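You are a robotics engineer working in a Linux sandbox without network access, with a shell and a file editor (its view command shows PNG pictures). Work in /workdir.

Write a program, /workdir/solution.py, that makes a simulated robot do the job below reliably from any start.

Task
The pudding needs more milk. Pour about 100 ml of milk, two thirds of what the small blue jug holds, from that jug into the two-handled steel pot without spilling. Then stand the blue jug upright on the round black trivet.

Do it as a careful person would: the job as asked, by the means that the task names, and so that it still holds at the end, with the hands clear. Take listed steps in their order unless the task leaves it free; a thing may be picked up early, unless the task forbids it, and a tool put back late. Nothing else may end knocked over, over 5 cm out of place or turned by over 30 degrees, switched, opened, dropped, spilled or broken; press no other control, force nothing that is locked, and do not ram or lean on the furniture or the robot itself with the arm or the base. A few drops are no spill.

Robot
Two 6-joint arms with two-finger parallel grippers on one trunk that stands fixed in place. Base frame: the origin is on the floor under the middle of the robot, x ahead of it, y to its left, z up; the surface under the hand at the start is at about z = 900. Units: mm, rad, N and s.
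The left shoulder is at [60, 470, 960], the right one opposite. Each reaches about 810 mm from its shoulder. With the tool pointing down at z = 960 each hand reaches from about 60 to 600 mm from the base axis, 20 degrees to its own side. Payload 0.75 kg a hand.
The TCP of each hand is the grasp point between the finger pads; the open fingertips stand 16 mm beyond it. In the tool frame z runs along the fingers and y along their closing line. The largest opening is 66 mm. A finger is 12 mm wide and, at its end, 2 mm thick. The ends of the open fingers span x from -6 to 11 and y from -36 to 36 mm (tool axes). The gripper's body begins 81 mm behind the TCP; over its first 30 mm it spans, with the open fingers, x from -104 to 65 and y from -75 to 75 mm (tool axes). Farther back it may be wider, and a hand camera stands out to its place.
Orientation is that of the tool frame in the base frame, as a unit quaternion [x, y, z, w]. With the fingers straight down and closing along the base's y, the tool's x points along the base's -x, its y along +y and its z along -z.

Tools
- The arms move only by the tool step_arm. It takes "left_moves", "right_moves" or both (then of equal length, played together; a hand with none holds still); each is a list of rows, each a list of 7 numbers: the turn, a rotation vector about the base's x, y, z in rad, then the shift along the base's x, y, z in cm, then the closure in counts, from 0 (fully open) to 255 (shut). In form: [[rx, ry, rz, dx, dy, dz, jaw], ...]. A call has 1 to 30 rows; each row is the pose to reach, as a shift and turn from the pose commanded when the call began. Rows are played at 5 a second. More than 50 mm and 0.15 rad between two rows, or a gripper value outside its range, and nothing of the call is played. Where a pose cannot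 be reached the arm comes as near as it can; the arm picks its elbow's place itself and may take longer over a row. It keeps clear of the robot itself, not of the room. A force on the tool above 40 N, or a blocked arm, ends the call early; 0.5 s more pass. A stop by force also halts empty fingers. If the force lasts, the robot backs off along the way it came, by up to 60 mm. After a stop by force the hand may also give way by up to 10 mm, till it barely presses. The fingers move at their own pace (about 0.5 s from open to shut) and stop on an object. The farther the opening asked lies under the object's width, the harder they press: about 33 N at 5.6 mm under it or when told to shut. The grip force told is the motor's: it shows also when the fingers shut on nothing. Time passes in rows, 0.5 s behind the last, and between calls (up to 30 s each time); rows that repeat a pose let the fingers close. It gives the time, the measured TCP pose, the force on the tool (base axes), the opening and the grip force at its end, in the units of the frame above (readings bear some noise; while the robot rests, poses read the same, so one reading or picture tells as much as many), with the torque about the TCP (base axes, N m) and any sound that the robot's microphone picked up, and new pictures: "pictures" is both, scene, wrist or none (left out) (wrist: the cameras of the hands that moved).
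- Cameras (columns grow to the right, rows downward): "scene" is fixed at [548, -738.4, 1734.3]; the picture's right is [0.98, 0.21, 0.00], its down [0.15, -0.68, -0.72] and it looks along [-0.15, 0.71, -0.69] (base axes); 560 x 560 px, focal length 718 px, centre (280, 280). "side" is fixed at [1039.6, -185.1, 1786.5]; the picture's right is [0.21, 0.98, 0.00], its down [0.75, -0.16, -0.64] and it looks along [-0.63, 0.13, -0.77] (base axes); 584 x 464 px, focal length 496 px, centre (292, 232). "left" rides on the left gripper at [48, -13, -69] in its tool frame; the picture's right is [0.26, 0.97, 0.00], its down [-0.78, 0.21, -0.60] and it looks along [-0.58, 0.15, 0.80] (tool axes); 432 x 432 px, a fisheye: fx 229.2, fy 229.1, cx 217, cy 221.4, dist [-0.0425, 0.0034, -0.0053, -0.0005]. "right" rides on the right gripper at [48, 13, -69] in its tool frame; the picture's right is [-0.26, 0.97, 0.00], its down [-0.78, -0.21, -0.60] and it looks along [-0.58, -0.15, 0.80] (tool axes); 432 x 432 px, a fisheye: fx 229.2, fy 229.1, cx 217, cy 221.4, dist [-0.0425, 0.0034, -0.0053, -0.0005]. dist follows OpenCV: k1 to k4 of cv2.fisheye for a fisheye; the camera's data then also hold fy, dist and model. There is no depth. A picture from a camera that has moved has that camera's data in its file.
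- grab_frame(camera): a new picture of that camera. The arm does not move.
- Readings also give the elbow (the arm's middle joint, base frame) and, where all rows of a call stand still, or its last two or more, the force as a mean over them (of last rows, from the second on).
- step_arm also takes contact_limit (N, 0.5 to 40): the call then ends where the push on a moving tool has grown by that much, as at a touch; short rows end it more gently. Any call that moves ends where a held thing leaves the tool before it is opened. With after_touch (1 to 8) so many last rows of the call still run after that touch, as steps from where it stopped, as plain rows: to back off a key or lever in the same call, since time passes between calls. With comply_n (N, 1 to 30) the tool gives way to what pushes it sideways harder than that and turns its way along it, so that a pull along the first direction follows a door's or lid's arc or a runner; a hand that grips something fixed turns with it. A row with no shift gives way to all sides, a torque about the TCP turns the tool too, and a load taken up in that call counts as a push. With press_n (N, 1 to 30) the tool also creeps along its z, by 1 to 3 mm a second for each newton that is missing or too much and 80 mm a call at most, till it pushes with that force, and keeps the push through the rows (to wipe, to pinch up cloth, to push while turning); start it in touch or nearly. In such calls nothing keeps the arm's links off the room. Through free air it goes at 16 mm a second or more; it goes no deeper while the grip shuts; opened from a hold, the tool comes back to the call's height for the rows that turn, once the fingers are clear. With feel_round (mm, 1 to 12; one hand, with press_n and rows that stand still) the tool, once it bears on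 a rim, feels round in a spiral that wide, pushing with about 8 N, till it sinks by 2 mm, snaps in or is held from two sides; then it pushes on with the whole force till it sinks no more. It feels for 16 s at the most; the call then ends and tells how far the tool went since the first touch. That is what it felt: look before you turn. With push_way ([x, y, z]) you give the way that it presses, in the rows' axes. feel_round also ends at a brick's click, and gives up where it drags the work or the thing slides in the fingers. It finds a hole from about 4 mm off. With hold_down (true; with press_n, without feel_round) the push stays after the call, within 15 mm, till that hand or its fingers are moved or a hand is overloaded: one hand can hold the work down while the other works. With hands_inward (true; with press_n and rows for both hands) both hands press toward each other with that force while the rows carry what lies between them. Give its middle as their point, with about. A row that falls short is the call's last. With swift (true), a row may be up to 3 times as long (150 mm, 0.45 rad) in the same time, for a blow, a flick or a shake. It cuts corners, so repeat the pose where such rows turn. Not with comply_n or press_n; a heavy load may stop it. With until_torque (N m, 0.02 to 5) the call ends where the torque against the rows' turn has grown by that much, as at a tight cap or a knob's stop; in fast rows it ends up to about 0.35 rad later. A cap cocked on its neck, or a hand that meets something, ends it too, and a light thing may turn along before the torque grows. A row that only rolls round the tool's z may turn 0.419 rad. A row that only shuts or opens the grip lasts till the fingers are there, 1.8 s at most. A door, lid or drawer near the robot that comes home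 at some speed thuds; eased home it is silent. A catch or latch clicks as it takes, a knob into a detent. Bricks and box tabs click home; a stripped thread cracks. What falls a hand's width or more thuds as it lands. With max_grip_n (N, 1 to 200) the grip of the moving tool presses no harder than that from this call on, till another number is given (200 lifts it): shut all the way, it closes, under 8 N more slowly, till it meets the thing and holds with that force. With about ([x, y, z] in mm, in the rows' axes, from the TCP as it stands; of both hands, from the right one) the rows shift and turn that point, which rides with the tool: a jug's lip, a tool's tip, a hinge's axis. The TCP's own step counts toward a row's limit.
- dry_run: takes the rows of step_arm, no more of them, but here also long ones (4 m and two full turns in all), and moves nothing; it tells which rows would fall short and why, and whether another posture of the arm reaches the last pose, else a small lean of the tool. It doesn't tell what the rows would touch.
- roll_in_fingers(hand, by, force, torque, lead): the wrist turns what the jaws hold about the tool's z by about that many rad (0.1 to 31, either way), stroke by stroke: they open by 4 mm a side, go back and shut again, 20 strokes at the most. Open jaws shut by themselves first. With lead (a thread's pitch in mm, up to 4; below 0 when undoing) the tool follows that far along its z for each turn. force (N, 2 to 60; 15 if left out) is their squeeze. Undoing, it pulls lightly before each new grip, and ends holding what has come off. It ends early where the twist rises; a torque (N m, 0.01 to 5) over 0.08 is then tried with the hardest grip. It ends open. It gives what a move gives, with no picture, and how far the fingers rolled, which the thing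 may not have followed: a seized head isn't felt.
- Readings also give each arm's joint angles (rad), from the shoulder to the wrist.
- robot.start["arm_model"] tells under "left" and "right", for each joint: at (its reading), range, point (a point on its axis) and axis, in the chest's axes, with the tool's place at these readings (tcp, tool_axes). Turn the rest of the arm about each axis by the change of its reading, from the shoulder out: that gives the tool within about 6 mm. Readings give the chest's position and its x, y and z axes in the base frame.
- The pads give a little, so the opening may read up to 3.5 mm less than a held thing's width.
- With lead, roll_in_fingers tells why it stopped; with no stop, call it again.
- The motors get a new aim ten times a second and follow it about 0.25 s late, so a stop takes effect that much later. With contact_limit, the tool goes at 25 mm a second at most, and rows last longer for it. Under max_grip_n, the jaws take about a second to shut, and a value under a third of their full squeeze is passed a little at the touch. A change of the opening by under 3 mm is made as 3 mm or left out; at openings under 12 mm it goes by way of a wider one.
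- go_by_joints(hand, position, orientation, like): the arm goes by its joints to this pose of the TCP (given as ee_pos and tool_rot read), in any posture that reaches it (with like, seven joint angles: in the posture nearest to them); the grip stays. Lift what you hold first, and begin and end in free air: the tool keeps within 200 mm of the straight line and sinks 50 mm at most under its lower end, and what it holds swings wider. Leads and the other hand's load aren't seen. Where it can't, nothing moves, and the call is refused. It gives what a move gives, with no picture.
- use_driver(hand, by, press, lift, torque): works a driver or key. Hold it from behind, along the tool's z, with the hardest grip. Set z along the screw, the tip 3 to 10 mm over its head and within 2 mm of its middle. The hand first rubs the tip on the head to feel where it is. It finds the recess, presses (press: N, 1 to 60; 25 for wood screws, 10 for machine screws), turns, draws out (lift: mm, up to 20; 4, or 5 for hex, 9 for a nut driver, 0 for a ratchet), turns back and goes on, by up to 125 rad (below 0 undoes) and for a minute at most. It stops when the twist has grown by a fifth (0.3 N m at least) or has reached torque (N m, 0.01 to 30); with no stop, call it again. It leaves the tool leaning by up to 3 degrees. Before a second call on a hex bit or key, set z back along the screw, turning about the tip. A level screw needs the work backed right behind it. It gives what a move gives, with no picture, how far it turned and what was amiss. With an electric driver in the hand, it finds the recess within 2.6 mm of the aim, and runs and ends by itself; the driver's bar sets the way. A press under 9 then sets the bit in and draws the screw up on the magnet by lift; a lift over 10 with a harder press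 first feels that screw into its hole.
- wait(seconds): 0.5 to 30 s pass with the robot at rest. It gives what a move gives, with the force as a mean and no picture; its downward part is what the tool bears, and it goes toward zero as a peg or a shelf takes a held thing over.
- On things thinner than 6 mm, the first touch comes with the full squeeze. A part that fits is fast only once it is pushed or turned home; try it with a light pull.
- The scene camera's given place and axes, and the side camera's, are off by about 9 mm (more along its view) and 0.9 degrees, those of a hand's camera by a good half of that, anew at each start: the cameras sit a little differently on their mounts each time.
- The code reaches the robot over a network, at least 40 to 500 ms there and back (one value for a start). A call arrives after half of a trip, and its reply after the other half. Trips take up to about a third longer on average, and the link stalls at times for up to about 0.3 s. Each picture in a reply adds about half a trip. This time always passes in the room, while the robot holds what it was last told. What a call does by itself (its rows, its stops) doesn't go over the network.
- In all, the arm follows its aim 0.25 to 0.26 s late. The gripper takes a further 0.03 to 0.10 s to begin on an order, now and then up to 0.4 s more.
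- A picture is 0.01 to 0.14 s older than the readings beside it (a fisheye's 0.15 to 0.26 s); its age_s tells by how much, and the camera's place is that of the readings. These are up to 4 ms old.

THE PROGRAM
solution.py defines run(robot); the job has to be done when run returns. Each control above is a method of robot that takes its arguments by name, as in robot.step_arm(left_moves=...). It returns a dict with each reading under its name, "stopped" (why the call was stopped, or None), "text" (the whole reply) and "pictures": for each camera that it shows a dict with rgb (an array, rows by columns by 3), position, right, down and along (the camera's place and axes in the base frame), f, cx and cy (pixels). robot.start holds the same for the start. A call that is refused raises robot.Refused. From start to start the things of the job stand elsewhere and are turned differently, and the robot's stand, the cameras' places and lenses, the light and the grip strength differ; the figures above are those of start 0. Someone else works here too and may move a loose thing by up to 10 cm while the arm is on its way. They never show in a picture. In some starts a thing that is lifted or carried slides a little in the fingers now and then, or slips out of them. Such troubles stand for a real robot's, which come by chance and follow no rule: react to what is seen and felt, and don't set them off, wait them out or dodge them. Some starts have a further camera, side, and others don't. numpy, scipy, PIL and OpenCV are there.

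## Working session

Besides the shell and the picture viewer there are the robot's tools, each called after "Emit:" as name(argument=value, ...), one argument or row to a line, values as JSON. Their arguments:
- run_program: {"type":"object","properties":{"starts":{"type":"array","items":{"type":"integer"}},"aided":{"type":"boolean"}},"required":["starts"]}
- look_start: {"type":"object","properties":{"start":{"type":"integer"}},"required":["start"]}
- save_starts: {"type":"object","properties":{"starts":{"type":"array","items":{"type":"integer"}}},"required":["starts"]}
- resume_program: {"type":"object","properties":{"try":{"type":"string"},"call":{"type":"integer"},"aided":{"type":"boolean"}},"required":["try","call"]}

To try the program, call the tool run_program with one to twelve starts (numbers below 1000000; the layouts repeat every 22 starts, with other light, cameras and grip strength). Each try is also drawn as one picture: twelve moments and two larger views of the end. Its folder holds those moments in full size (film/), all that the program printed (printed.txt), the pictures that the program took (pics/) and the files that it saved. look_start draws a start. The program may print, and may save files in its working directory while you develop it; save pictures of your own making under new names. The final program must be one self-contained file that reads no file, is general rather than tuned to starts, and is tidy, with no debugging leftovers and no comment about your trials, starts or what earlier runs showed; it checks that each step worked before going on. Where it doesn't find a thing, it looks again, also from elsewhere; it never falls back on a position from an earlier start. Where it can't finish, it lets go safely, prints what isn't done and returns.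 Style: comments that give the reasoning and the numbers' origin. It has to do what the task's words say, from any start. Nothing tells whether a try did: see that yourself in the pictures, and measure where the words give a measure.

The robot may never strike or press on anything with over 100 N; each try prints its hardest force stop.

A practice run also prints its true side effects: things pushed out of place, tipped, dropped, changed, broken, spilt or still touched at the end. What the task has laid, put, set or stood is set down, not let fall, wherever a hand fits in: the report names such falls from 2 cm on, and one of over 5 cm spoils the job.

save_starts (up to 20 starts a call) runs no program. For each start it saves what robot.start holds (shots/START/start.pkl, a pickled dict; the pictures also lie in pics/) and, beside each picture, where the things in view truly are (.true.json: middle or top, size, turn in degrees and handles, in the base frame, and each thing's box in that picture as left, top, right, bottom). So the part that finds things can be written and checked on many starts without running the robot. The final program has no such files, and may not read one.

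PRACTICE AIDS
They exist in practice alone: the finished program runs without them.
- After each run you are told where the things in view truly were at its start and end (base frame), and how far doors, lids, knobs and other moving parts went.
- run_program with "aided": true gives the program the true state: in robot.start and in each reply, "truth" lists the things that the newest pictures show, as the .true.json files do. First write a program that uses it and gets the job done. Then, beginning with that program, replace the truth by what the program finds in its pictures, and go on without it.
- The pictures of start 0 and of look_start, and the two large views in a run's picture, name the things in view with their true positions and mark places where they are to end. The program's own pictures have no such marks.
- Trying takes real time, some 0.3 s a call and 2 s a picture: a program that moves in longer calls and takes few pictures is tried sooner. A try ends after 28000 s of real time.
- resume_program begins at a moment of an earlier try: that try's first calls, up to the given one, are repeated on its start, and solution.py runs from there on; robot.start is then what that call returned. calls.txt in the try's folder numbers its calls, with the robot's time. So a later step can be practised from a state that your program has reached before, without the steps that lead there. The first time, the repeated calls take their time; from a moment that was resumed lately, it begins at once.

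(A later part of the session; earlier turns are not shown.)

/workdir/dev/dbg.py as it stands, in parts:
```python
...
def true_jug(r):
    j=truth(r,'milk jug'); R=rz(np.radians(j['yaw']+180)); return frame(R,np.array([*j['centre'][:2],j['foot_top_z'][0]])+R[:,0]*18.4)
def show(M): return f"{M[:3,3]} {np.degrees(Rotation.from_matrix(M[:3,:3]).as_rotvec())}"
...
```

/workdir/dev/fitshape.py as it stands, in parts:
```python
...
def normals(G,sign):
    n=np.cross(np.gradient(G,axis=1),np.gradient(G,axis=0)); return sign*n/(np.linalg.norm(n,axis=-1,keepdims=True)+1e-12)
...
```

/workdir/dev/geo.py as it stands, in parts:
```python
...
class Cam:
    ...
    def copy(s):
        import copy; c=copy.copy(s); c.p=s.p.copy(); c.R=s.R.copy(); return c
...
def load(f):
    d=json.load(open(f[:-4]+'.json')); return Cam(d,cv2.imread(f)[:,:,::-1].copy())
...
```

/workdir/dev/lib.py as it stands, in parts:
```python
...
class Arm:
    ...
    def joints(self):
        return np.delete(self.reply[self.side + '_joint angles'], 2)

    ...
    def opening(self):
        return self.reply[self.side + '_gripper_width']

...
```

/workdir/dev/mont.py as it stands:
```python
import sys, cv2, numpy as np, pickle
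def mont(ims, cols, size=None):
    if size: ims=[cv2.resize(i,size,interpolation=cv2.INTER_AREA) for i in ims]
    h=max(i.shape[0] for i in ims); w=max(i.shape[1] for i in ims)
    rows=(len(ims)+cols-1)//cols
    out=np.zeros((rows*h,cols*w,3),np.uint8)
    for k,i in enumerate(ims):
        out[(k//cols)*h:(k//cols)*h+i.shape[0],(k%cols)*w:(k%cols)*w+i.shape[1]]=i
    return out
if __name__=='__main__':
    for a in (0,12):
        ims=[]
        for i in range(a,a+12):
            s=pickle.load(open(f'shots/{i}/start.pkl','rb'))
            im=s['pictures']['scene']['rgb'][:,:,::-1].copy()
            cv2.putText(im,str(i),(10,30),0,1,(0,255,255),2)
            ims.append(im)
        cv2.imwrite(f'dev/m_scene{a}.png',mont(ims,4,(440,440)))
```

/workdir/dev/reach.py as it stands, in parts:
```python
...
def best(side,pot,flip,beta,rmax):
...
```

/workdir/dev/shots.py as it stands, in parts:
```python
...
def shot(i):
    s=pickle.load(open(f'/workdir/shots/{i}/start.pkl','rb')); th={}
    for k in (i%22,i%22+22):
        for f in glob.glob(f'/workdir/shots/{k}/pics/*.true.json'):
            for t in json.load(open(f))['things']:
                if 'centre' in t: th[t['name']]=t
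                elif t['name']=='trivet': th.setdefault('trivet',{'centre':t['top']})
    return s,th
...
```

View /workdir/dev/out.png

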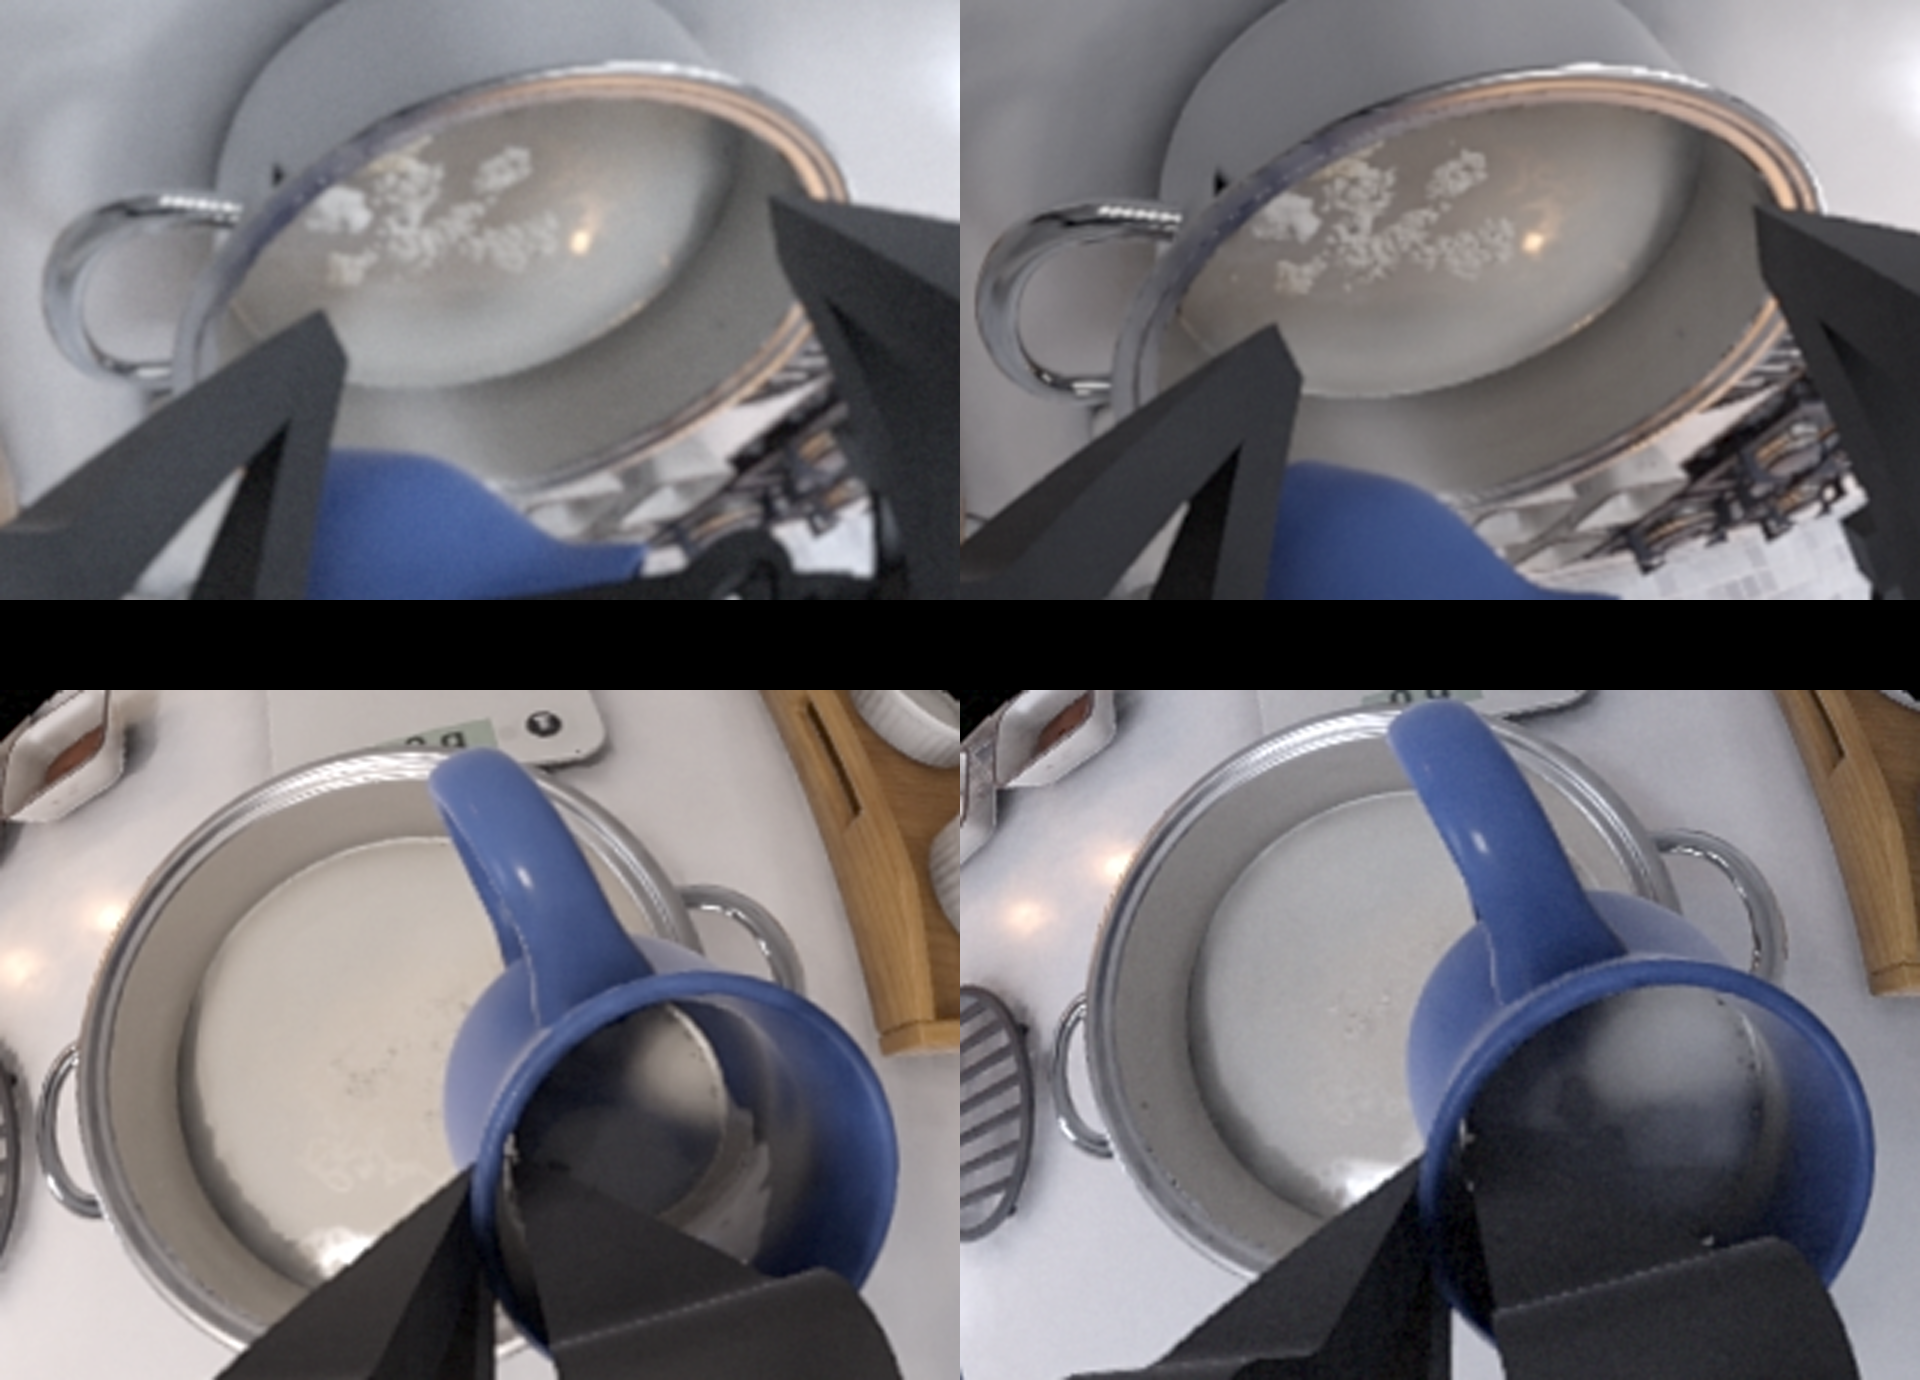

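```bash
cd /workdir/dev && cat > p1_base.py <<'E'
"""Pours 100 ml of milk from the blue jug into the steel pot and stands the jug on the trivet.

The jaws (66 mm) hardly span the jug, and it swivels when held by neck or handle, so a hand pinches its
wall, one finger inside and well above the milk. The amount follows from the jug's tilt. The arms misread
that by several degrees, so the idle hand's camera measures it against the pot's level rim. Where no one
grip reaches both the jug and its goal, the jug is stood on the counter in between and gripped anew.

Lengths are in mm, angles in rad, poses are 4 x 4 matrices. The jug's frame has its origin in the middle
of the foot, z up and x toward the spout.
"""
import copy
import itertools

import cv2
import numpy as np
from scipy.interpolate import CubicSpline
from scipy.ndimage import map_coordinates, uniform_filter1d
from scipy.spatial.transform import Rotation

inv, norm, rad = np.linalg.inv, np.linalg.norm, np.radians
UP = np.array([0., 0., 1.])
FLAT = np.array([1., 1., 0.])
COUNTER = 900.
AREA = (180, 800), (-350, 480)  # x and y of the part of the counter that the arms can work on


class Hitch(Exception):
    """A step did not work as planned; looking again and planning anew may mend it."""


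class Stuck(Exception):
    """The job cannot be finished."""


# ------------------------------------------------------------------------------------------------ poses
def spin(a, i, j):
    a = np.asarray(a, float)
    R = np.zeros(a.shape + (3, 3)) + np.eye(3)
    R[..., i, i] = R[..., j, j] = np.cos(a)
    R[..., j, i], R[..., i, j] = np.sin(a), -np.sin(a)
    return R


def rx(a):
    return spin(a, 1, 2)


def ry(a):
    return spin(a, 2, 0)


def rz(a):
    return spin(a, 0, 1)


def turn(v):
    return cv2.Rodrigues(np.asarray(v, float))[0]


def frame(R=np.eye(3), p=(0, 0, 0)):
    M = np.zeros(np.broadcast_shapes(R.shape[:-2], np.shape(p)[:-1]) + (4, 4))
    M[..., :3, :3], M[..., :3, 3], M[..., 3, 3] = R, p, 1
    return M


def shifted(M, d):
    return frame(M[..., :3, :3], M[..., :3, 3] + d)


def backed(M, d):
    """The tool's pose drawn back along the fingers."""
    return M @ frame(p=[0, 0, -d])


def apply(M, X):
    return np.asarray(X, float) @ M[:3, :3].T + M[:3, 3]


def rotvec(A, B):
    return Rotation.from_matrix(B[:3, :3] @ A[:3, :3].T).as_rotvec()


def gap(A, B):
    return norm(A[:3, 3] - B[:3, 3])


def blend(A, B, t):
    return frame(turn(t * rotvec(A, B)) @ A[:3, :3], (1 - t) * A[:3, 3] + t * B[:3, 3])


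def tilt(J):
    return np.arccos(np.clip(J[2, 2], -1, 1))


def heading(v):
    return np.arctan2(v[..., 1], v[..., 0])


def level(a):
    return np.stack([np.cos(a), np.sin(a), 0 * a], -1)


def wrap(a):
    return (a + np.pi) % (2 * np.pi) - np.pi


def unit(v):
    return v / norm(v, axis=-1, keepdims=True)


def box(x, y, z):
    return np.array(list(itertools.product(x, y, z)), float)


# ------------------------------------------------------------------------------------------------- arms
# Links and joint ranges as robot.start["arm_model"] gives them. The upper arm has a 60 mm crank.
UPPER, CRANK, FORE, HAND = np.hypot(300, 60), np.arctan2(60, 300), 300., 200.
SHOULDER = {'left': np.array([60., 470., 960.]), 'right': np.array([60., -470., 960.])}
SENSE = {'left': -1, 'right': 1}
LOW = np.array([-2.96, -1.81, 0.04, -2.96, -1.83, -2.96])
HIGH = np.array([2.96, 1.22, 3.10, 2.96, 2.19, 2.96])
STICK = np.array([3, 15, 6, 4.5, 5.5, 4]) * 1e-3  # measured: how far friction leaves each joint behind its aim
# The wrist can get 606 mm from the shoulder, but from here on the elbow's friction reads as 30 N and more,
# close to the 40 N that stop the arm.
REACH = 565.
OPEN, AJAR, SHUT = 0, 150, 255  # jaw counts; ajar is 27 mm, 12 mm to either side of the jug's wall


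def forward(q, side):
    s = SENSE[side]
    Z = rz(s * q[0])
    F = Z @ ry(q[1] + q[2])
    R = F @ rz(s * q[3]) @ ry(q[4]) @ rz(s * q[5])
    return frame(R, SHOULDER[side] + UPPER * (Z @ ry(q[1] + CRANK))[:, 2] + FORE * F[:, 2] + HAND * R[:, 2])


def wrist(M, side):
    return M[..., :3, 3] - HAND * M[..., :3, 2] - SHOULDER[side]


def inverse(M, side):
    """Joint angles for one or many tool poses, with the elbow up and the wrist bent as at the start."""
    s, w = SENSE[side], wrist(M, side)
    d, line = np.minimum(norm(w, axis=-1), UPPER + FORE - 1), np.arccos(unit(w)[..., 2])
    upper = line - np.arccos(np.clip((UPPER ** 2 + d * d - FORE ** 2) / (2 * UPPER * d), -1, 1))
    fore = line + np.arccos(np.clip((FORE ** 2 + d * d - UPPER ** 2) / (2 * FORE * d), -1, 1))
    Q = ry(-fore) @ rz(-heading(w)) @ M[..., :3, :3]
    return np.stack([s * heading(w), upper - CRANK, fore - upper + CRANK, s * heading(Q[..., 2]),
                     np.arccos(np.clip(Q[..., 2, 2], -1, 1)), s * np.arctan2(Q[..., 2, 1], -Q[..., 2, 0])], -1)


def ease(M, side):
    """The room that the arm has to spare at these tool poses, in mm; 0.1 rad of a joint count as 15 mm.

    A wrist that is straight within 0.33 rad spins its two roll joints wildly, and a wrist folded with the
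    camera block toward the forearm would bring the two together.
    """
    q = inverse(M, side)
    fold = 2.1 + 0.4 * np.minimum(np.cos(q[..., 5]), 0) - q[..., 4]
    joints = np.minimum(np.minimum(q - LOW, HIGH - q).min(-1) - 0.12, np.minimum(q[..., 4] - 0.33, fold))
    return np.minimum(REACH - norm(wrist(M, side), axis=-1), np.where(joints < 0, 500, 150) * joints)


class Arm:
    """Moves one arm so that its readings, not just its orders, arrive where they should."""

    def __init__(self, robot, side):
        self.robot, self.side, self.reply, self.jaw = robot, side, robot.start, OPEN
        self.order = self.pose  # the pose that the robot was last told; rows count from it
        self.aim = self.joints
        self.way = np.zeros(6)  # the sense in which each joint moved last

    @property
    def joints(self):
        return np.delete(self.reply[self.side + '_joint angles'], 2)  # the third of the seven readings is fixed

    @property
    def pose(self):
        return forward(self.joints, self.side)

    @property
    def opening(self):
        return self.reply[self.side + '_gripper_width']

    def toward(self, place):
        """The heading from a place to this arm's shoulder."""
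        return heading(SHOULDER[self.side] - place)

    def send(self, orders):
        rows = [[*rotvec(self.order, M), *(M[:3, 3] - self.order[:3, 3]) / 10, self.jaw] for M in orders]
        self.reply = self.robot.step_arm(**{self.side + '_moves': np.array(rows).tolist()}, pictures='none')
        if self.reply['stopped'] or 'out of reach' in self.reply['text']:
            self.order, self.way = self.pose, np.zeros(6)
            raise Hitch(self.reply['stopped'] or f'the {self.side} arm fell short of its way')
        self.order = orders[-1]

    def sag(self):
        """By how much the joints hang behind their orders, friction aside."""
        if abs(inverse(self.order, self.side) - self.joints).max() > 0.15:
            self.order = self.pose
        return inverse(self.order, self.side) - self.joints - STICK * self.way

    def lead(self, path, sag):
        """The orders that take the joints through path: ahead of it by the sag and by the friction."""
        q, orders = self.aim, []
        for goal in path:
            moving = abs(goal - q) > 1e-3
            self.way, q = np.where(moving, np.sign(goal - q), self.way), np.where(moving, goal, q)
            orders.append(forward(goal + sag + STICK * self.way, self.side))
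        self.aim = path[-1]
        return orders

    def follow(self, path, rows=14):
        """Runs through joint angles, one set a row. The sag changes on the way, so it is read anew in between."""
        for part in np.array_split(path, -(-len(path) // rows)):
            self.aim = self.joints
            orders = self.lead(part, self.sag())
            self.send(orders + orders[-1:])

    def trace(self, poses, step=12., twist=0.06):
        """Goes straight from pose to pose, by at most step and twist a row."""
        poses = [self.pose, *poses]
        along = np.cumsum([0] + [max(gap(A, B) / step, norm(rotvec(A, B)) / twist, 1e-3)
                                 for A, B in zip(poses, poses[1:])])
        at = np.interp(np.linspace(0, along[-1], int(along[-1]) + 2)[1:], along, np.arange(len(poses)))
        index = np.minimum(at.astype(int), len(poses) - 2)
        path = inverse(np.array([blend(poses[i], poses[i + 1], t - i) for i, t in zip(index, at)]), self.side)
        if abs(np.diff([self.joints, *path], axis=0)).max() > 1.:
            raise Hitch(f'the {self.side} wrist would have to flip')
        self.follow(path)

    def swing(self, M):
        """Takes the empty hand to a pose through free air, joint by joint, which needs no care for the wrist."""
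        q0, q1 = self.joints, inverse(M, self.side)
        fine = [forward(q, self.side) for q in np.linspace(q0, q1, 11)]
        rows = 10 * max(max(gap(A, B) / 25, norm(rotvec(A, B)) / 0.1) for A, B in zip(fine, fine[1:]))
        self.follow(np.linspace(q0, q1, int(rows) + 2)[1:], rows=25)

    def settle(self, within):
        for _ in range(3):
            if gap(self.pose, forward(self.aim, self.side)) > within:
                self.follow(self.aim[None])

    def grip(self, jaw):
        self.jaw = jaw
        self.send([self.order] * 6)  # the fingers need 0.5 s and may begin 0.5 s late

    def touch_down(self, most):
        """Lowers the hand in 4 mm steps till it stops following, then takes the push off again.

        Friction drowns a light touch in the force reading. But the arm gives about 1 mm for each newton,
        so three steps of which it makes less than one mean that the load stands, under some 10 N.
        """
        start, sag, self.aim = self.pose, self.sag(), self.joints
        heights = [start[2, 3]]
        for depth in np.arange(4, most, 4):
            self.send(self.lead([inverse(shifted(start, -depth * UP), self.side)], sag) * 2)
            heights.append(self.pose[2, 3])
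            if len(heights) > 4 and heights[-4] - heights[-1] < 4:
                self.send([forward(self.joints + sag, self.side)] * 2)
                return
        raise Hitch('found nothing to stand the jug on')


# ---------------------------------------------------------------------------------------------- cameras
class View:
    """A picture with its camera. free is 1 where the picture shows the room rather than the robot."""

    def __init__(self, picture, pose=None):
        self.rgb = np.asarray(picture['rgb'])
        u, _, vt = np.linalg.svd(np.array([picture['right'], picture['down'], picture['along']], float).T)
        self.pose = frame(u @ vt, picture['position']) if pose is None else pose
        self.f = np.array([picture['f'], picture.get('fy', picture['f'])], float)
        self.c = np.array([picture['cx'], picture['cy']], float)
        self.k = np.r_[picture['dist'][::-1], 1.] if picture.get('model') == 'fisheye' else None
        self.soft = cv2.GaussianBlur(self.rgb.astype(np.float32), (0, 0), 0.7)
        self.grey = np.log(self.soft.mean(2) + 10)  # as a logarithm, contrasts do not depend on the light
        self.blue = self.soft[..., 2] - self.soft[..., 0]
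        self.free = np.ones(self.blue.shape, np.uint8)

    def at(self, pose):
        other = copy.copy(self)
        other.pose = pose
        return other

    def within(self, M):
        """The same view, given in the frame M."""
        return self.at(inv(M) @ self.pose)

    def without(self, mask):
        other = copy.copy(self)
        other.free = self.free & (mask == 0)
        return other

    @property
    def eye(self):
        return self.pose[:3, 3]

    def scale(self, X):
        """Pixels per mm at a place."""
        return self.f[0] / norm(X - self.eye)

    def project(self, X):
        Q = (np.asarray(X, float) - self.eye) @ self.pose[:3, :3]
        if self.k is None:
            return Q[..., :2] / np.maximum(Q[..., 2:], 1.) * self.f + self.c
        r = np.hypot(Q[..., :1], Q[..., 1:2]) + 1e-9
        t = np.arctan2(r, Q[..., 2:])
        return t * np.polyval(self.k, np.minimum(t, 1.3) ** 2) * Q[..., :2] / r * self.f + self.c

    def ray(self, uv):
        m = (np.asarray(uv, float) - self.c) / self.f
        t = r = norm(m, axis=-1, keepdims=True) + 1e-9
        for _ in range(8):
            t = np.arctan(r) if self.k is None else r / np.polyval(self.k, np.minimum(t, 1.3) ** 2)
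        return np.concatenate([np.sin(t) * m / r, np.cos(t)], -1) @ self.pose[:3, :3].T

    def on_plane(self, uv, z):
        d = self.ray(uv)
        return self.eye + d * (z - self.eye[2]) / np.minimum(d[..., 2:], -1e-6)

    def shows(self, uv):
        return map_coordinates(self.free, [uv[..., 1], uv[..., 0]], order=0) > 0


def sample(image, uv):
    return map_coordinates(image, [uv[..., 1], uv[..., 0]], order=1, mode='nearest')


def summit(values):
    """Where each row has its greatest value, to a fraction of an index, and that value."""
    i, k = np.arange(len(values)), np.argmax(values[:, 1:-1], 1) + 1
    a, b, c = values[i, k - 1], values[i, k], values[i, k + 1]
    return k + np.clip(0.5 * (a - c) / np.minimum(a - 2 * b + c, -1e-6), -1, 1), b


def steepest(image, uv, normal, reach):
    """Where along each normal the image falls fastest: the offset in pixels, and the fall over 2 pixels."""
    s = np.arange(-reach - 1.5, reach + 1.51, 0.5)
    profile = sample(image, uv[:, None] + s[None, :, None] * normal[:, None])
    k, fall = summit(profile[:, :-4] - profile[:, 4:])
    return s[2] + 0.5 * k, fall


def improve(x, offsets, misses, weights, spread):
    """One Gauss-Newton step that moves offsets(x) by misses; spread says how far x may stray from 0."""
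    here = offsets(x)
    D = np.stack([(offsets(x + 1e-4 * e) - here) / 1e-4 for e in np.eye(len(x))], 1)
    prior = 1 / np.array(spread, float) ** 2
    return x + np.linalg.solve(D.T @ (weights[:, None] * D) + np.diag(prior), D.T @ (weights * misses) - prior * x)


def nominal_mount(side):
    """A hand's camera in the tool frame, as the task gives it."""
    s = -SENSE[side]
    u, _, vt = np.linalg.svd(np.array([[0.2562 * s, 0.9666, 0], [-0.7755, 0.2058 * s, -0.597],
                                       [-0.5772, 0.1527 * s, 0.8022]]).T)
    return frame(u @ vt, [47.8, -12.6 * s, -69.8])


# A finger in the tool frame, y counted outward from its pad, as measured in the hands' pictures:
# three straight edges of its outline, and its girth as z, least x, greatest x and thickness.
FINGER_EDGES = np.array([[[7.76, 3.68, 12.43], [16.17, 21.76, -29.45]],
                         [[-26.0, 6.47, -47.95], [-5.09, 0.7, 9.54]],
                         [[-3.27, 0.1, 14.06], [3.44, 0, 16.37]]])
FINGER_GIRTH = np.array([[-62, -30, 24, 36], [-44, -26, 24, 36], [-30, -21, 19, 24], [17, -7, 9, 5]], float)


def finger_outline(view):
    """Points on the outline of the open fingers and their outward normals in the picture."""
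    X, N = [], []
    for s in (1, -1):
        for (a, b), n in zip(FINGER_EDGES, (14, 22, 5)):
            P = (np.linspace(a, b, n) + [0, 33, 0]) * [1, s, 1]
            t = unit(np.gradient(view.project(P), axis=0))
            X.append(P)
            N.append(s * np.stack([t[:, 1], -t[:, 0]], 1))
    return np.concatenate(X), np.concatenate(N)


def find_mount(pictures, side):
    """The camera's true place on the hand, from the dark, open fingers, and the share of their outline found.

    Only the background differs between the pictures, so the brightest of them at each pixel shows the
    fingers best.
    """
    bright = np.max([cv2.GaussianBlur(np.asarray(p['rgb'], np.float32).mean(2), (0, 0), 0.6) for p in pictures], 0)
    root = cv2.GaussianBlur(np.sqrt(bright + 4), (0, 0), 0.6)
    home = nominal_mount(side)
    view = View(pictures[0], home)

    def mounted(x):
        return view.at(frame(turn(x[:3]) @ home[:3, :3], home[:3, 3] + x[3:]))

    X, N = finger_outline(view)
    shifts = box(*[np.arange(-18, 18.1, 1.5)] * 3)  # over three times the mount's stated error
    uv = view.project(X - shifts[:, None])
    outside, inside = sample(root, uv + 4 * N), sample(root, uv - 4 * N)
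    score = (np.clip(outside - inside, -1, 3) - np.clip(inside - 9, 0, 2)).mean(1) - 0.001 * (shifts ** 2).sum(1)
    x = np.r_[0, 0, 0, shifts[score.argmax()]]
    for reach in (6, 5, 4, 3, 2, 2, 2):
        X, N = finger_outline(mounted(x))
        miss, rise = steepest(-bright, mounted(x).project(X), N, reach)
        x = improve(x, lambda x: (mounted(x).project(X) * N).sum(1), miss,
                    4 * (rise > 15) / (1 + (4 * miss / reach) ** 2) ** 2, [0.006] * 3 + [5] * 3)
    return mounted(x).pose, ((abs(miss) < 0.7) & (rise > 15)).reshape(2, -1).mean(1).min()


def finger_mask(view, opening):
    """The pixels that the fingers cover, for a view given in their tool frame."""
    mask = np.zeros(view.blue.shape, np.uint8)
    z = np.linspace(-62, 17, 20)
    x0, x1, y = (np.interp(z, FINGER_GIRTH[:, 0], FINGER_GIRTH[:, k]) for k in (1, 2, 3))
    t = np.linspace(0, 1, 4)[:, None]
    P = np.concatenate([np.stack(np.broadcast_arrays(x, t * (y + 1) - 1 + opening / 2, z), -1) for x in (x0, x1)])
    for s in (1, -1):
        uv = view.project(P * [1, s, 1]).astype(np.int32)
        for k in range(len(z) - 1):
            cv2.fillConvexPoly(mask, cv2.convexHull(uv[:, k:k + 2].reshape(-1, 2)), 1)
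    return mask


E
cat > p2_things.py <<'E'
# ---------------------------------------------------------------------------------------------- the jug
# Its shape, fitted to pictures from all sides: the body's radius over the height, and the handle's middle line.
PROFILE = CubicSpline([1, 6, 14, 22, 30, 38, 48, 58, 68, 78, 86, 93, 98.5],
                      [27.62, 29.31, 31.96, 34.44, 36.56, 37.12, 35.67, 33.46, 31.19, 29.39, 29.42, 30.39, 31.07],
                      bc_type='natural')
HANDLE = np.array([[-28.04, 77.85], [-38.62, 85.73], [-51.77, 86.69], [-65.12, 79.78], [-71.79, 65.57],
                   [-66.65, 49.17], [-50.89, 32.11], [-35.48, 29.3]])
WALL, GLAZE = 3., 78.  # the wall's thickness; inside, the blue glaze reaches down to this height
LIP, MOUTH, MIDDLE = np.array([37., 0., 100.]), 100 * UP, 60 * UP


def rings(r, z, phi=np.linspace(-np.pi, np.pi, 73)):
    """Level rings round the jug's axis, drawn out toward the spout in the top 25 mm."""
    r, z = np.asarray(r, float)[:, None], np.asarray(z, float)[:, None]
    r = r + 8.51 * np.clip((z - 75) / 25, 0, 1) ** 0.81 * np.exp(-(wrap(phi) / 0.34) ** 2)
    return np.stack([r * np.cos(phi), r * np.sin(phi), z + 0 * phi], -1)


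class JugShape:
    """The jug's blue surface. Views are given in the jug's frame."""

    def __init__(self):
        z, a, inner = np.linspace(1, 98.5, 27), np.linspace(0, np.pi, 5)[1:], np.linspace(95, GLAZE, 5)
        r = PROFILE(z)
        self.body = rings(np.r_[r[0] - 4, r[0] - 1, r, r[-1] + WALL / 2 * (np.cos(a) - 1), PROFILE(inner) - WALL],
                          np.r_[0, 0.1, z, 98.5 + WALL / 2 * np.sin(a), inner])
        line, t = CubicSpline(np.arange(8), HANDLE, bc_type='natural'), np.linspace(0, 7, 24)
        n, a = unit(line(t, 1))[:, ::-1] * [1, -1], np.linspace(0, 2 * np.pi, 13)
        xz = line(t)[:, None] + 4.11 * np.cos(a)[None, :, None] * n[:, None]  # the handle is 8 by 12 mm thick
        self.handle = np.stack([xz[..., 0], 6.22 * np.sin(a) + 0 * xz[..., 0], xz[..., 1]], -1)
        self.normals = [unit(np.cross(np.gradient(G, axis=1), np.gradient(G, axis=0)))
                        for G in (self.body, self.handle)]
        self.normals[1] *= -np.sign(self.normals[1][13, 0, 0])
        self.hull = np.r_[self.body[[1, 12, 29], :72:6].reshape(-1, 3), self.handle[6:20:3, :12:3].reshape(-1, 3)]

    def mask(self, view, zoom=1, inside=False):
        """The pixels that are blue; with inside, also those of the white inside."""
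        mask = np.zeros(np.array(view.blue.shape) * zoom, np.uint8)
        body, handle = (np.round(((view.project(G) + 0.5) * zoom - 0.5).clip(-3000, 3000) * 16).astype(np.int32)
                        for G in (self.body, self.handle))
        for uv in (body[:-7], handle):
            for k in range(len(uv) - 1):
                cv2.fillConvexPoly(mask, cv2.convexHull(uv[k:k + 2].reshape(-1, 2)), 1, 8, 4)
        if view.eye[2] > MOUTH[2] and not inside:
            white = np.ones_like(mask)
            for uv in body[-8:]:
                white &= cv2.fillPoly(np.zeros_like(mask), [uv], 1, 8, 4)
            mask &= 1 - white
        return mask

    def outline(self, view):
        """Points where the blue ends in the picture, and their outward normals there."""
        X, N = [], []
        for G, n in zip((self.body, self.handle), self.normals):
            facing = ((G - view.eye) * n).sum(-1)
            for a, b in ((np.s_[:-1], np.s_[1:]), (np.s_[:, :-1], np.s_[:, 1:])):
                cut = facing[a] * facing[b] < 0
                t = (facing[a][cut] / (facing[a][cut] - facing[b][cut]))[:, None]
                X.append(G[a][cut] * (1 - t) + G[b][cut] * t)
                N.append(n[a][cut] * (1 - t) + n[b][cut] * t)
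        X, N = np.concatenate(X), np.concatenate(N)
        uv = view.project(X)
        N = unit(view.project(X + 0.05 * N) - uv + 1e-12)
        mask, seen = self.mask(view, 2), view.shows(uv)
        for d, blue in ((-1.5, 1), (1.5, 0), (3, 0)):
            seen &= map_coordinates(mask, ((uv + d * N) * 2 + 0.5).T[::-1], order=0, cval=2) == blue
        return X[seen], N[seen]


JUG = JugShape()


def fit_jug(view, J, error=8., lean=0.1):
    """Lays the jug's outline on the blue edges, from a pose that is off by up to error and lean.

    Gives the pose and the share of the outline that lies on an edge: over 0.8 for a good fit in plain
    view, under 0.4 for a wrong one.
    """
    def moved(x):
        R = turn(x[:3])
        return J @ frame(R, MIDDLE - R @ MIDDLE + x[3:])

    x = np.zeros(6)
    for reach in np.round(np.geomspace(max(error * view.scale(apply(J, MIDDLE)), 2), 1.6, 8).clip(2)):
        X, N = JUG.outline(view.within(moved(x)))
        if len(X) < 30:
            return J, 0.
        miss, fall = steepest(view.blue, view.within(moved(x)).project(X), N, reach)
        sharp = fall > max(4., 0.25 * np.percentile(fall, 70))
        x = improve(x, lambda x: (view.within(moved(x)).project(X) * N).sum(1), miss,
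                    sharp / (1 + (3 * miss / reach) ** 2) ** 2 / (reach / 2) ** 2, [lean, lean, 0.5, 25, 25, 25])
    return moved(x), np.mean(sharp & (abs(miss) < 1))


def blueness(view):
    """About 0.4 on the jug and 0 on white or grey things, whatever the light's colour."""
    white = view.soft[view.grey >= np.percentile(view.grey, 70)].mean(0)
    r, g, b = np.moveaxis(view.soft * white.mean() / white, -1, 0)
    return ((b - np.maximum(r, g)) / (b + 15)).astype(np.float32) * view.free


def match(view, blue, J, span):
    """Slides the jug's silhouette by up to span mm to where it covers the blue best: the overlap and that pose."""
    mask = JUG.mask(view.within(J))
    x, y, w, h = cv2.boundingRect(mask)
    if min(w, h) < 8:
        return 0., J
    n = int(span * view.scale(apply(J, MIDDLE))) + 1
    shape = np.pad(mask[y:y + h, x:x + w], 5).astype(np.float32)

    def total(image, weight):
        window = np.pad(image.astype(np.float32), n + 5)[y:y + h + 2 * n + 10, x:x + w + 2 * n + 10]
        return cv2.matchTemplate(window, weight, cv2.TM_CCORR)

    either = np.maximum(total(view.free, shape) + total(blue, 1 - shape), 0.35 * shape.sum())
    _, overlap, _, (dx, dy) = cv2.minMaxLoc(total(blue, shape) / either)
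    R = turn(np.cross(*view.ray(np.array([[0, 0], [dx - n, dy - n]]) + [x + w / 2, y + h / 2])))
    return overlap, frame(R, view.eye - R @ view.eye) @ J


def refind_jug(view, guesses, span):
    """The best fit from among rough guesses, which may be off by span across the view."""
    blue = np.clip(6 * blueness(view) - 0.5, 0, 1)
    matches = sorted((match(view, blue, J, span) for J in guesses), key=lambda m: -m[0])
    return max((fit_jug(view, J) for _, J in matches[:3]), key=lambda fit: fit[1])


def find_jug(view, base):
    """The jug standing at the height base anywhere in the picture: its pose (or None) and the fit's share."""
    blue = blueness(view)
    core = cv2.morphologyEx((blue > 0.22).astype(np.uint8), cv2.MORPH_OPEN, np.ones((3, 3)))
    count, labels, stats, middles = cv2.connectedComponentsWithStats(
        cv2.morphologyEx(core, cv2.MORPH_CLOSE, np.ones((9, 9))))
    found = [(0., None, 0.)]
    for k in range(1, count):
        spot = view.on_plane(middles[k], base + MIDDLE[2])
        size = stats[k, cv2.CC_STAT_AREA] / view.scale(spot) ** 2  # the whole jug shows about 6000 square mm
        if not 500 < size < 20000 or not all(a < c < b for c, (a, b) in zip(spot, AREA)):
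            continue
        share, tries = np.clip(2.5 * blue / np.percentile(blue[labels == k], 70) - 0.6, 0, 1), []
        for yaw in rad(np.arange(0, 360, 15)):
            middle = spot
            for span in (45, 12):
                overlap, J = match(view, share, frame(rz(yaw), middle - MIDDLE), span)
                middle = view.on_plane(view.project(apply(J, MIDDLE)), spot[2])
            tries.append((overlap, frame(rz(yaw), middle - MIDDLE)))
        for overlap, J in sorted(tries, key=lambda t: -t[0])[:4]:
            if overlap > 0.4:
                J, quality = fit_jug(view, J, lean=0.05)
                found.append((quality * match(view, share, J, 0)[0], J, quality))
    return max(found, key=lambda f: f[0])[1:]


def milk_in(view, J):
    return None


# --------------------------------------------------------------------------------------- pot and trivet
RIM_Z, RIM_IN, RIM_OUT = 1001., 105., 115.5  # the pot's flanged rim
EAR_Z, EAR_R, EAR_AT = 985., 46., 111.  # its handles are loops of this radius, this far from its middle
TRIVET_Z, TRIVET_R = 918., 90.
GRID, BORDER = 2., 60  # views from above: mm a pixel, and the pixels by which they exceed AREA


def from_above(view, z):
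    """The level plane at the height z as the view shows it: its points, their grey, and which are seen."""
    x, y = (np.arange(a - GRID * BORDER, b + GRID * BORDER, GRID) for a, b in AREA)
    X = np.stack(np.broadcast_arrays(x[:, None], y[None], z), -1)
    uv = view.project(X)
    seen = view.shows(uv) & (unit(X - view.eye) @ view.pose[:3, 2] > 0.45)
    return X, sample(view.grey, uv), cv2.erode(seen.astype(np.uint8), np.ones((3, 3)))


def edges(grey, seen, strong):
    """The gradient as a complex number, of a size that levels off at 1 for strong edges."""
    g = (cv2.Sobel(grey, cv2.CV_32F, 0, 1) + 1j * cv2.Sobel(grey, cv2.CV_32F, 1, 0)) / 8 * seen
    return g / np.sqrt(abs(g) ** 2 + strong ** 2)


def ring_mean(image, r0, r1, order=0):
    """The mean over a ring round each pixel. Of edges, order 1 takes the outward part; of their squares,
    order 2 takes how much more they run along the ring than across it."""
    n = int(r1 / GRID) + 1
    d = GRID * (np.arange(-n, n + 1)[:, None] + 1j * np.arange(-n, n + 1)[None])
    ring = (abs(d) >= r0) & (abs(d) <= r1)
    kernel = ring * np.exp(1j * order * np.angle(d)) / ring.sum()
    return sum(cv2.filter2D(part(image).astype(np.float32), -1, part(kernel), borderType=cv2.BORDER_CONSTANT)
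               for part in (np.real, np.imag))


def peak(X, score, least):
    score = score[BORDER:-BORDER, BORDER:-BORDER]
    i, j = np.unravel_index(score.argmax(), score.shape)
    return X[i + BORDER, j + BORDER] if score[i, j] > least else None


SIZES = (0.91, 0.955, 1., 1.045, 1.09)  # a camera that is a few degrees off shows things that much off in size


def find_pot(view):
    """The middle of the pot's rim: a band of ring-shaped glints round a light inside. None if not in view."""
    X, grey, seen = from_above(view, RIM_Z)
    if not seen.any():
        return None
    lines = edges(grey, seen, 0.04) ** 2
    score = np.max([ring_mean(lines, s * RIM_IN - 1, s * RIM_OUT + 2, 2) for s in SIZES], 0)
    light = ring_mean(seen * (grey > np.percentile(grey[seen > 0], 85) - 0.8), 0, 95) > 0.3
    return peak(X, light * score / np.maximum(ring_mean(seen, RIM_IN, RIM_OUT), 0.6), 0.36)


def find_trivet(view):
    """The middle of the trivet's top: a dark ring on the light counter. None if not in view."""
    X, grey, seen = from_above(view, TRIVET_Z - 3)
    g = edges(grey, seen, 0.06)
    score = np.max([ring_mean(g, s * TRIVET_R - 3, s * TRIVET_R + 4, 1) /
                    np.maximum(ring_mean(seen, s * TRIVET_R - 3, s * TRIVET_R + 4), 0.45) for s in SIZES], 0)
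    middle = peak(X, score, 0.6)
    return None if middle is None else middle + 3 * UP


def fit_rim(view, pot):
    """The pose of the pot's rim from close by, and the share of it that was found.

    What the steel mirrors varies, but the flange always shows as a band of sharp lines between smooth
    walls. Its middle is sought in 60 sectors.
    """
    sectors = np.linspace(0, 2 * np.pi, 60, endpoint=False)
    fan, middle = level(sectors[:, None] + rad(np.linspace(-2.4, 2.4, 5))), (RIM_IN + RIM_OUT) / 2
    X, x = middle * level(sectors), np.zeros(5)

    def rim(x):
        return frame(turn([x[0], x[1], 0]), pot + x[2:])

    for reach in (16, 12, 9, 6, 4, 4):
        local, r = view.within(rim(x)), middle + np.arange(-reach - 14, reach + 14.1, 0.5)
        uv = local.project(fan[:, :, None] * r[:, None])
        slope = abs(np.gradient(sample(view.grey, uv).mean(1), axis=1))
        lines = slope / (slope + 0.012)
        k, contrast = summit((uniform_filter1d(lines, 25) - uniform_filter1d(lines, 57))[:, 27:-27])
        here = local.project(X)
        N = unit(local.project(X + UP * 0 + np.cross(UP, X) * 1e-3) - here)[:, ::-1] * [1, -1]
        miss = ((local.project(level(sectors) * (r[27] + 0.5 * k)[:, None]) - here) * N).sum(1)
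        found = (contrast > 0.05) & view.shows(uv[:, 2, 28:-28]).all(1)
        x = improve(x, lambda x: (view.within(rim(x)).project(X) * N).sum(1), miss,
                    found / (1 + (3 * miss / reach) ** 2) ** 2 / (reach / 4) ** 2, [0.07, 0.07, 30, 30, 30])
    return rim(x), np.mean(found & (abs(miss) < 1.5))


def find_ears(views):
    """The heading of the line through the pot's handles, from views paired with where each shows the pot."""
    headings, score = rad(np.arange(0, 180, 3)), 0
    arc = level(np.linspace(-1.2, 1.2, 15))[:, None] * np.arange(EAR_R - 14, EAR_R + 4, 1.5)[:, None] + [EAR_AT, 0, 0]
    X = np.einsum('hij,arj->hari', rz(np.r_[headings, headings + np.pi]), arc)
    for view, pot in views:
        uv = view.project(X + pot * FLAT + EAR_Z * UP)
        slope = abs(np.diff(sample(view.grey, uv), axis=2)).mean(2) * view.shows(uv).all(2)
        score = score + (slope / (slope + 0.03)).mean(1).reshape(2, -1).sum(0)
    return headings[np.argmax(score)]


def find_counter(view):
    """Places on the bare counter, and how far each is from its edge or from anything else on it."""
    X, grey, seen = from_above(view, COUNTER)
    plain = (seen > 0) & (abs(edges(cv2.GaussianBlur(grey, (0, 0), 1), seen, 0.03)) < 0.7)
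    plain &= grey > np.percentile(grey[plain], 75) - 0.55
    return X, plain


E
python - <<'E'
import sys
open('/workdir/dev/sol.py','w').write(open('/workdir/dev/p1_base.py').read()+open('/workdir/dev/p2_things.py').read())
E
cat > dbg2.py <<'E'
import pickle, sys, glob, json
sys.path.insert(0,'/workdir/dev')
from sol import *
from mont import mont
np.set_printoptions(suppress=True,precision=2,linewidth=170)
deg=np.degrees
def truth(r,name):
    t=[t for t in r.get('truth',[]) if t['name']==name and 'centre' in t]; return t[0] if t else None
def true_jug(j):
    R=rz(np.radians(j['yaw']+180)); return frame(R,np.array([*j['centre'][:2],j['foot_top_z'][0]])+R[:,0]*18.4)
def show(M): return f"{M[:3,3].round(1)} {np.degrees(Rotation.from_matrix(M[:3,:3]).as_rotvec()).round(1)}"
def overlay(view,J=None,z=2,gamma=0.7,pts=None,text=None):
    im=(255*(view.rgb[:,:,::-1]/255.)**gamma).astype('uint8'); im=cv2.resize(im,None,fx=z,fy=z,interpolation=cv2.INTER_CUBIC)
    if J is not None:
        X,_=JUG.outline(view.within(J))
        for u in view.within(J).project(X): cv2.circle(im,tuple(np.round((u+.5)*z-.5).astype(int)),1 if z>2 else 0,(0,255,255),-1)
    if pts is not None:
        for u in view.project(np.asarray(pts).reshape(-1,3)): cv2.circle(im,tuple(np.round((u+.5)*z-.5).astype(int)),1 if z>1 else 0,(0,0,255),-1)
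    if text is not None: cv2.putText(im,str(text),(5,22),0,0.7,(0,255,255),2)
    return im
def out(ims,cols): cv2.imwrite('/workdir/dev/out.png',mont(ims,cols))
def shot(i):
    s=pickle.load(open(f'/workdir/shots/{i}/start.pkl','rb')); th={}
    for k in (i%22,i%22+22):
        for f in glob.glob(f'/workdir/shots/{k}/pics/*.true.json'):
            for t in json.load(open(f))['things']:
                if 'centre' in t: th[t['name']]=t
                elif t['name']=='trivet': th.setdefault('trivet',{'centre':t['top']})
    return s,th
def hview(pic,r,cam,m=None):
    m=shifted(nominal_mount(cam),[4,0,-7]) if m is None else m; v=View(pic,m); v=v.without(finger_mask(v,r[cam+'_gripper_width'])); return v.at(forward(np.delete(r[cam+'_joint angles'],2),cam)@m)
def shot_view(s,cam):
    return hview(s['pictures'][cam],s,cam) if cam in ('left','right') else View(s['pictures'][cam])
def circle(P,r,n=90): return apply(P,r*level(np.linspace(0,2*np.pi,n)))
E
cat > t5.py <<'E'
from dbg2 import *
import sol, time
# ring scores: true peak against best false peak
log=[]
def spy(X,score,least):
    log.append((X[60:-60,60:-60],score[60:-60,60:-60])); return X[0,0]
sol.peak=spy
for cam in ('scene','side','left','right'):
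    P=[];T=[];Ea=[]
    for i in range(40):
        s,th=shot(i)
        if cam not in s['pictures']: continue
        v=shot_view(s,cam); log.clear(); find_pot(v); find_trivet(v)
        for (X,sc),name,A in zip(log,('steel pot','trivet'),(P,T)):
            if name not in th: continue
            d=norm(X[...,:2]-th[name]['centre'][:2],axis=-1); A.append((sc[d<70].max(),sc[d>=70].max()))
        if cam in('scene','side'):
            X,sc=log[0]; p=X[np.unravel_index(sc.argmax(),sc.shape)]; Ea.append(round(deg(wrap(2*(find_ears([(v,p)])-rad(th['steel pot']['yaw'])))/2)))
    for n,A in (('pot',P),('triv',T)):
        A=np.array(A); print(cam,n,'true',np.sort(A[:,0])[[0,1,2,3,5,10,20]],'false',np.sort(A[:,1])[::-1][:5])
    print(Ea)
E
python t5.py
```

```text
scene pot true [0.52 0.52 0.55 0.56 0.58 0.61 0.65] false [0.57 0.56 0.55 0.55 0.54]
scene triv true [0.69 0.69 0.71 0.72 0.75 0.79 0.82] false [0.66 0.63 0.59 0.58 0.58]
[0, -3, 0, -1, 0, 0, 0, 0, 0, -3, 0, -2, 1, -3, 0, 0, 5, -3, 0, 0, 0, 0, 3, 0, 0, -1, 0, 0, 0, 0, 0, 0, 0, 1, 1, 0, 0, 0, -1, 0]
side pot true [0.35 0.45 0.49 0.5  0.51 0.56 0.63] false [0.57 0.53 0.49 0.49 0.48]
side triv true [0.67 0.69 0.72 0.75 0.76 0.81 0.89] false [0.62 0.61 0.61 0.58 0.57]
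[0, 0, 0, 2, 0, 0, 0, 0, -3, 0, 0, 1, 1, 0, 0, 0, -1, 0, 0, 0, 0, 0, 0, 0, 0, -1, 0, 0, 0, 0, 0, 0, 3, 1, 1, 0, 0, 0, -1, 0]
left pot true [0. 0. 0. 0. 0. 0. 0.] false [0.4  0.38 0.37 0.36 0.35]
left triv true [0.01 0.01 0.04 0.15 0.28 0.66 0.87] false [0.61 0.61 0.56 0.55 0.53]
[]
right pot true [ 0.  0.  0.  0.  0.  0. -0.] false [0.26 0.25 0.24 0.22 0.22]
right triv true [0. 0. 0. 0. 0. 0. 0.] false [0.56 0.55 0.52 0.51 0.51]
[]
```

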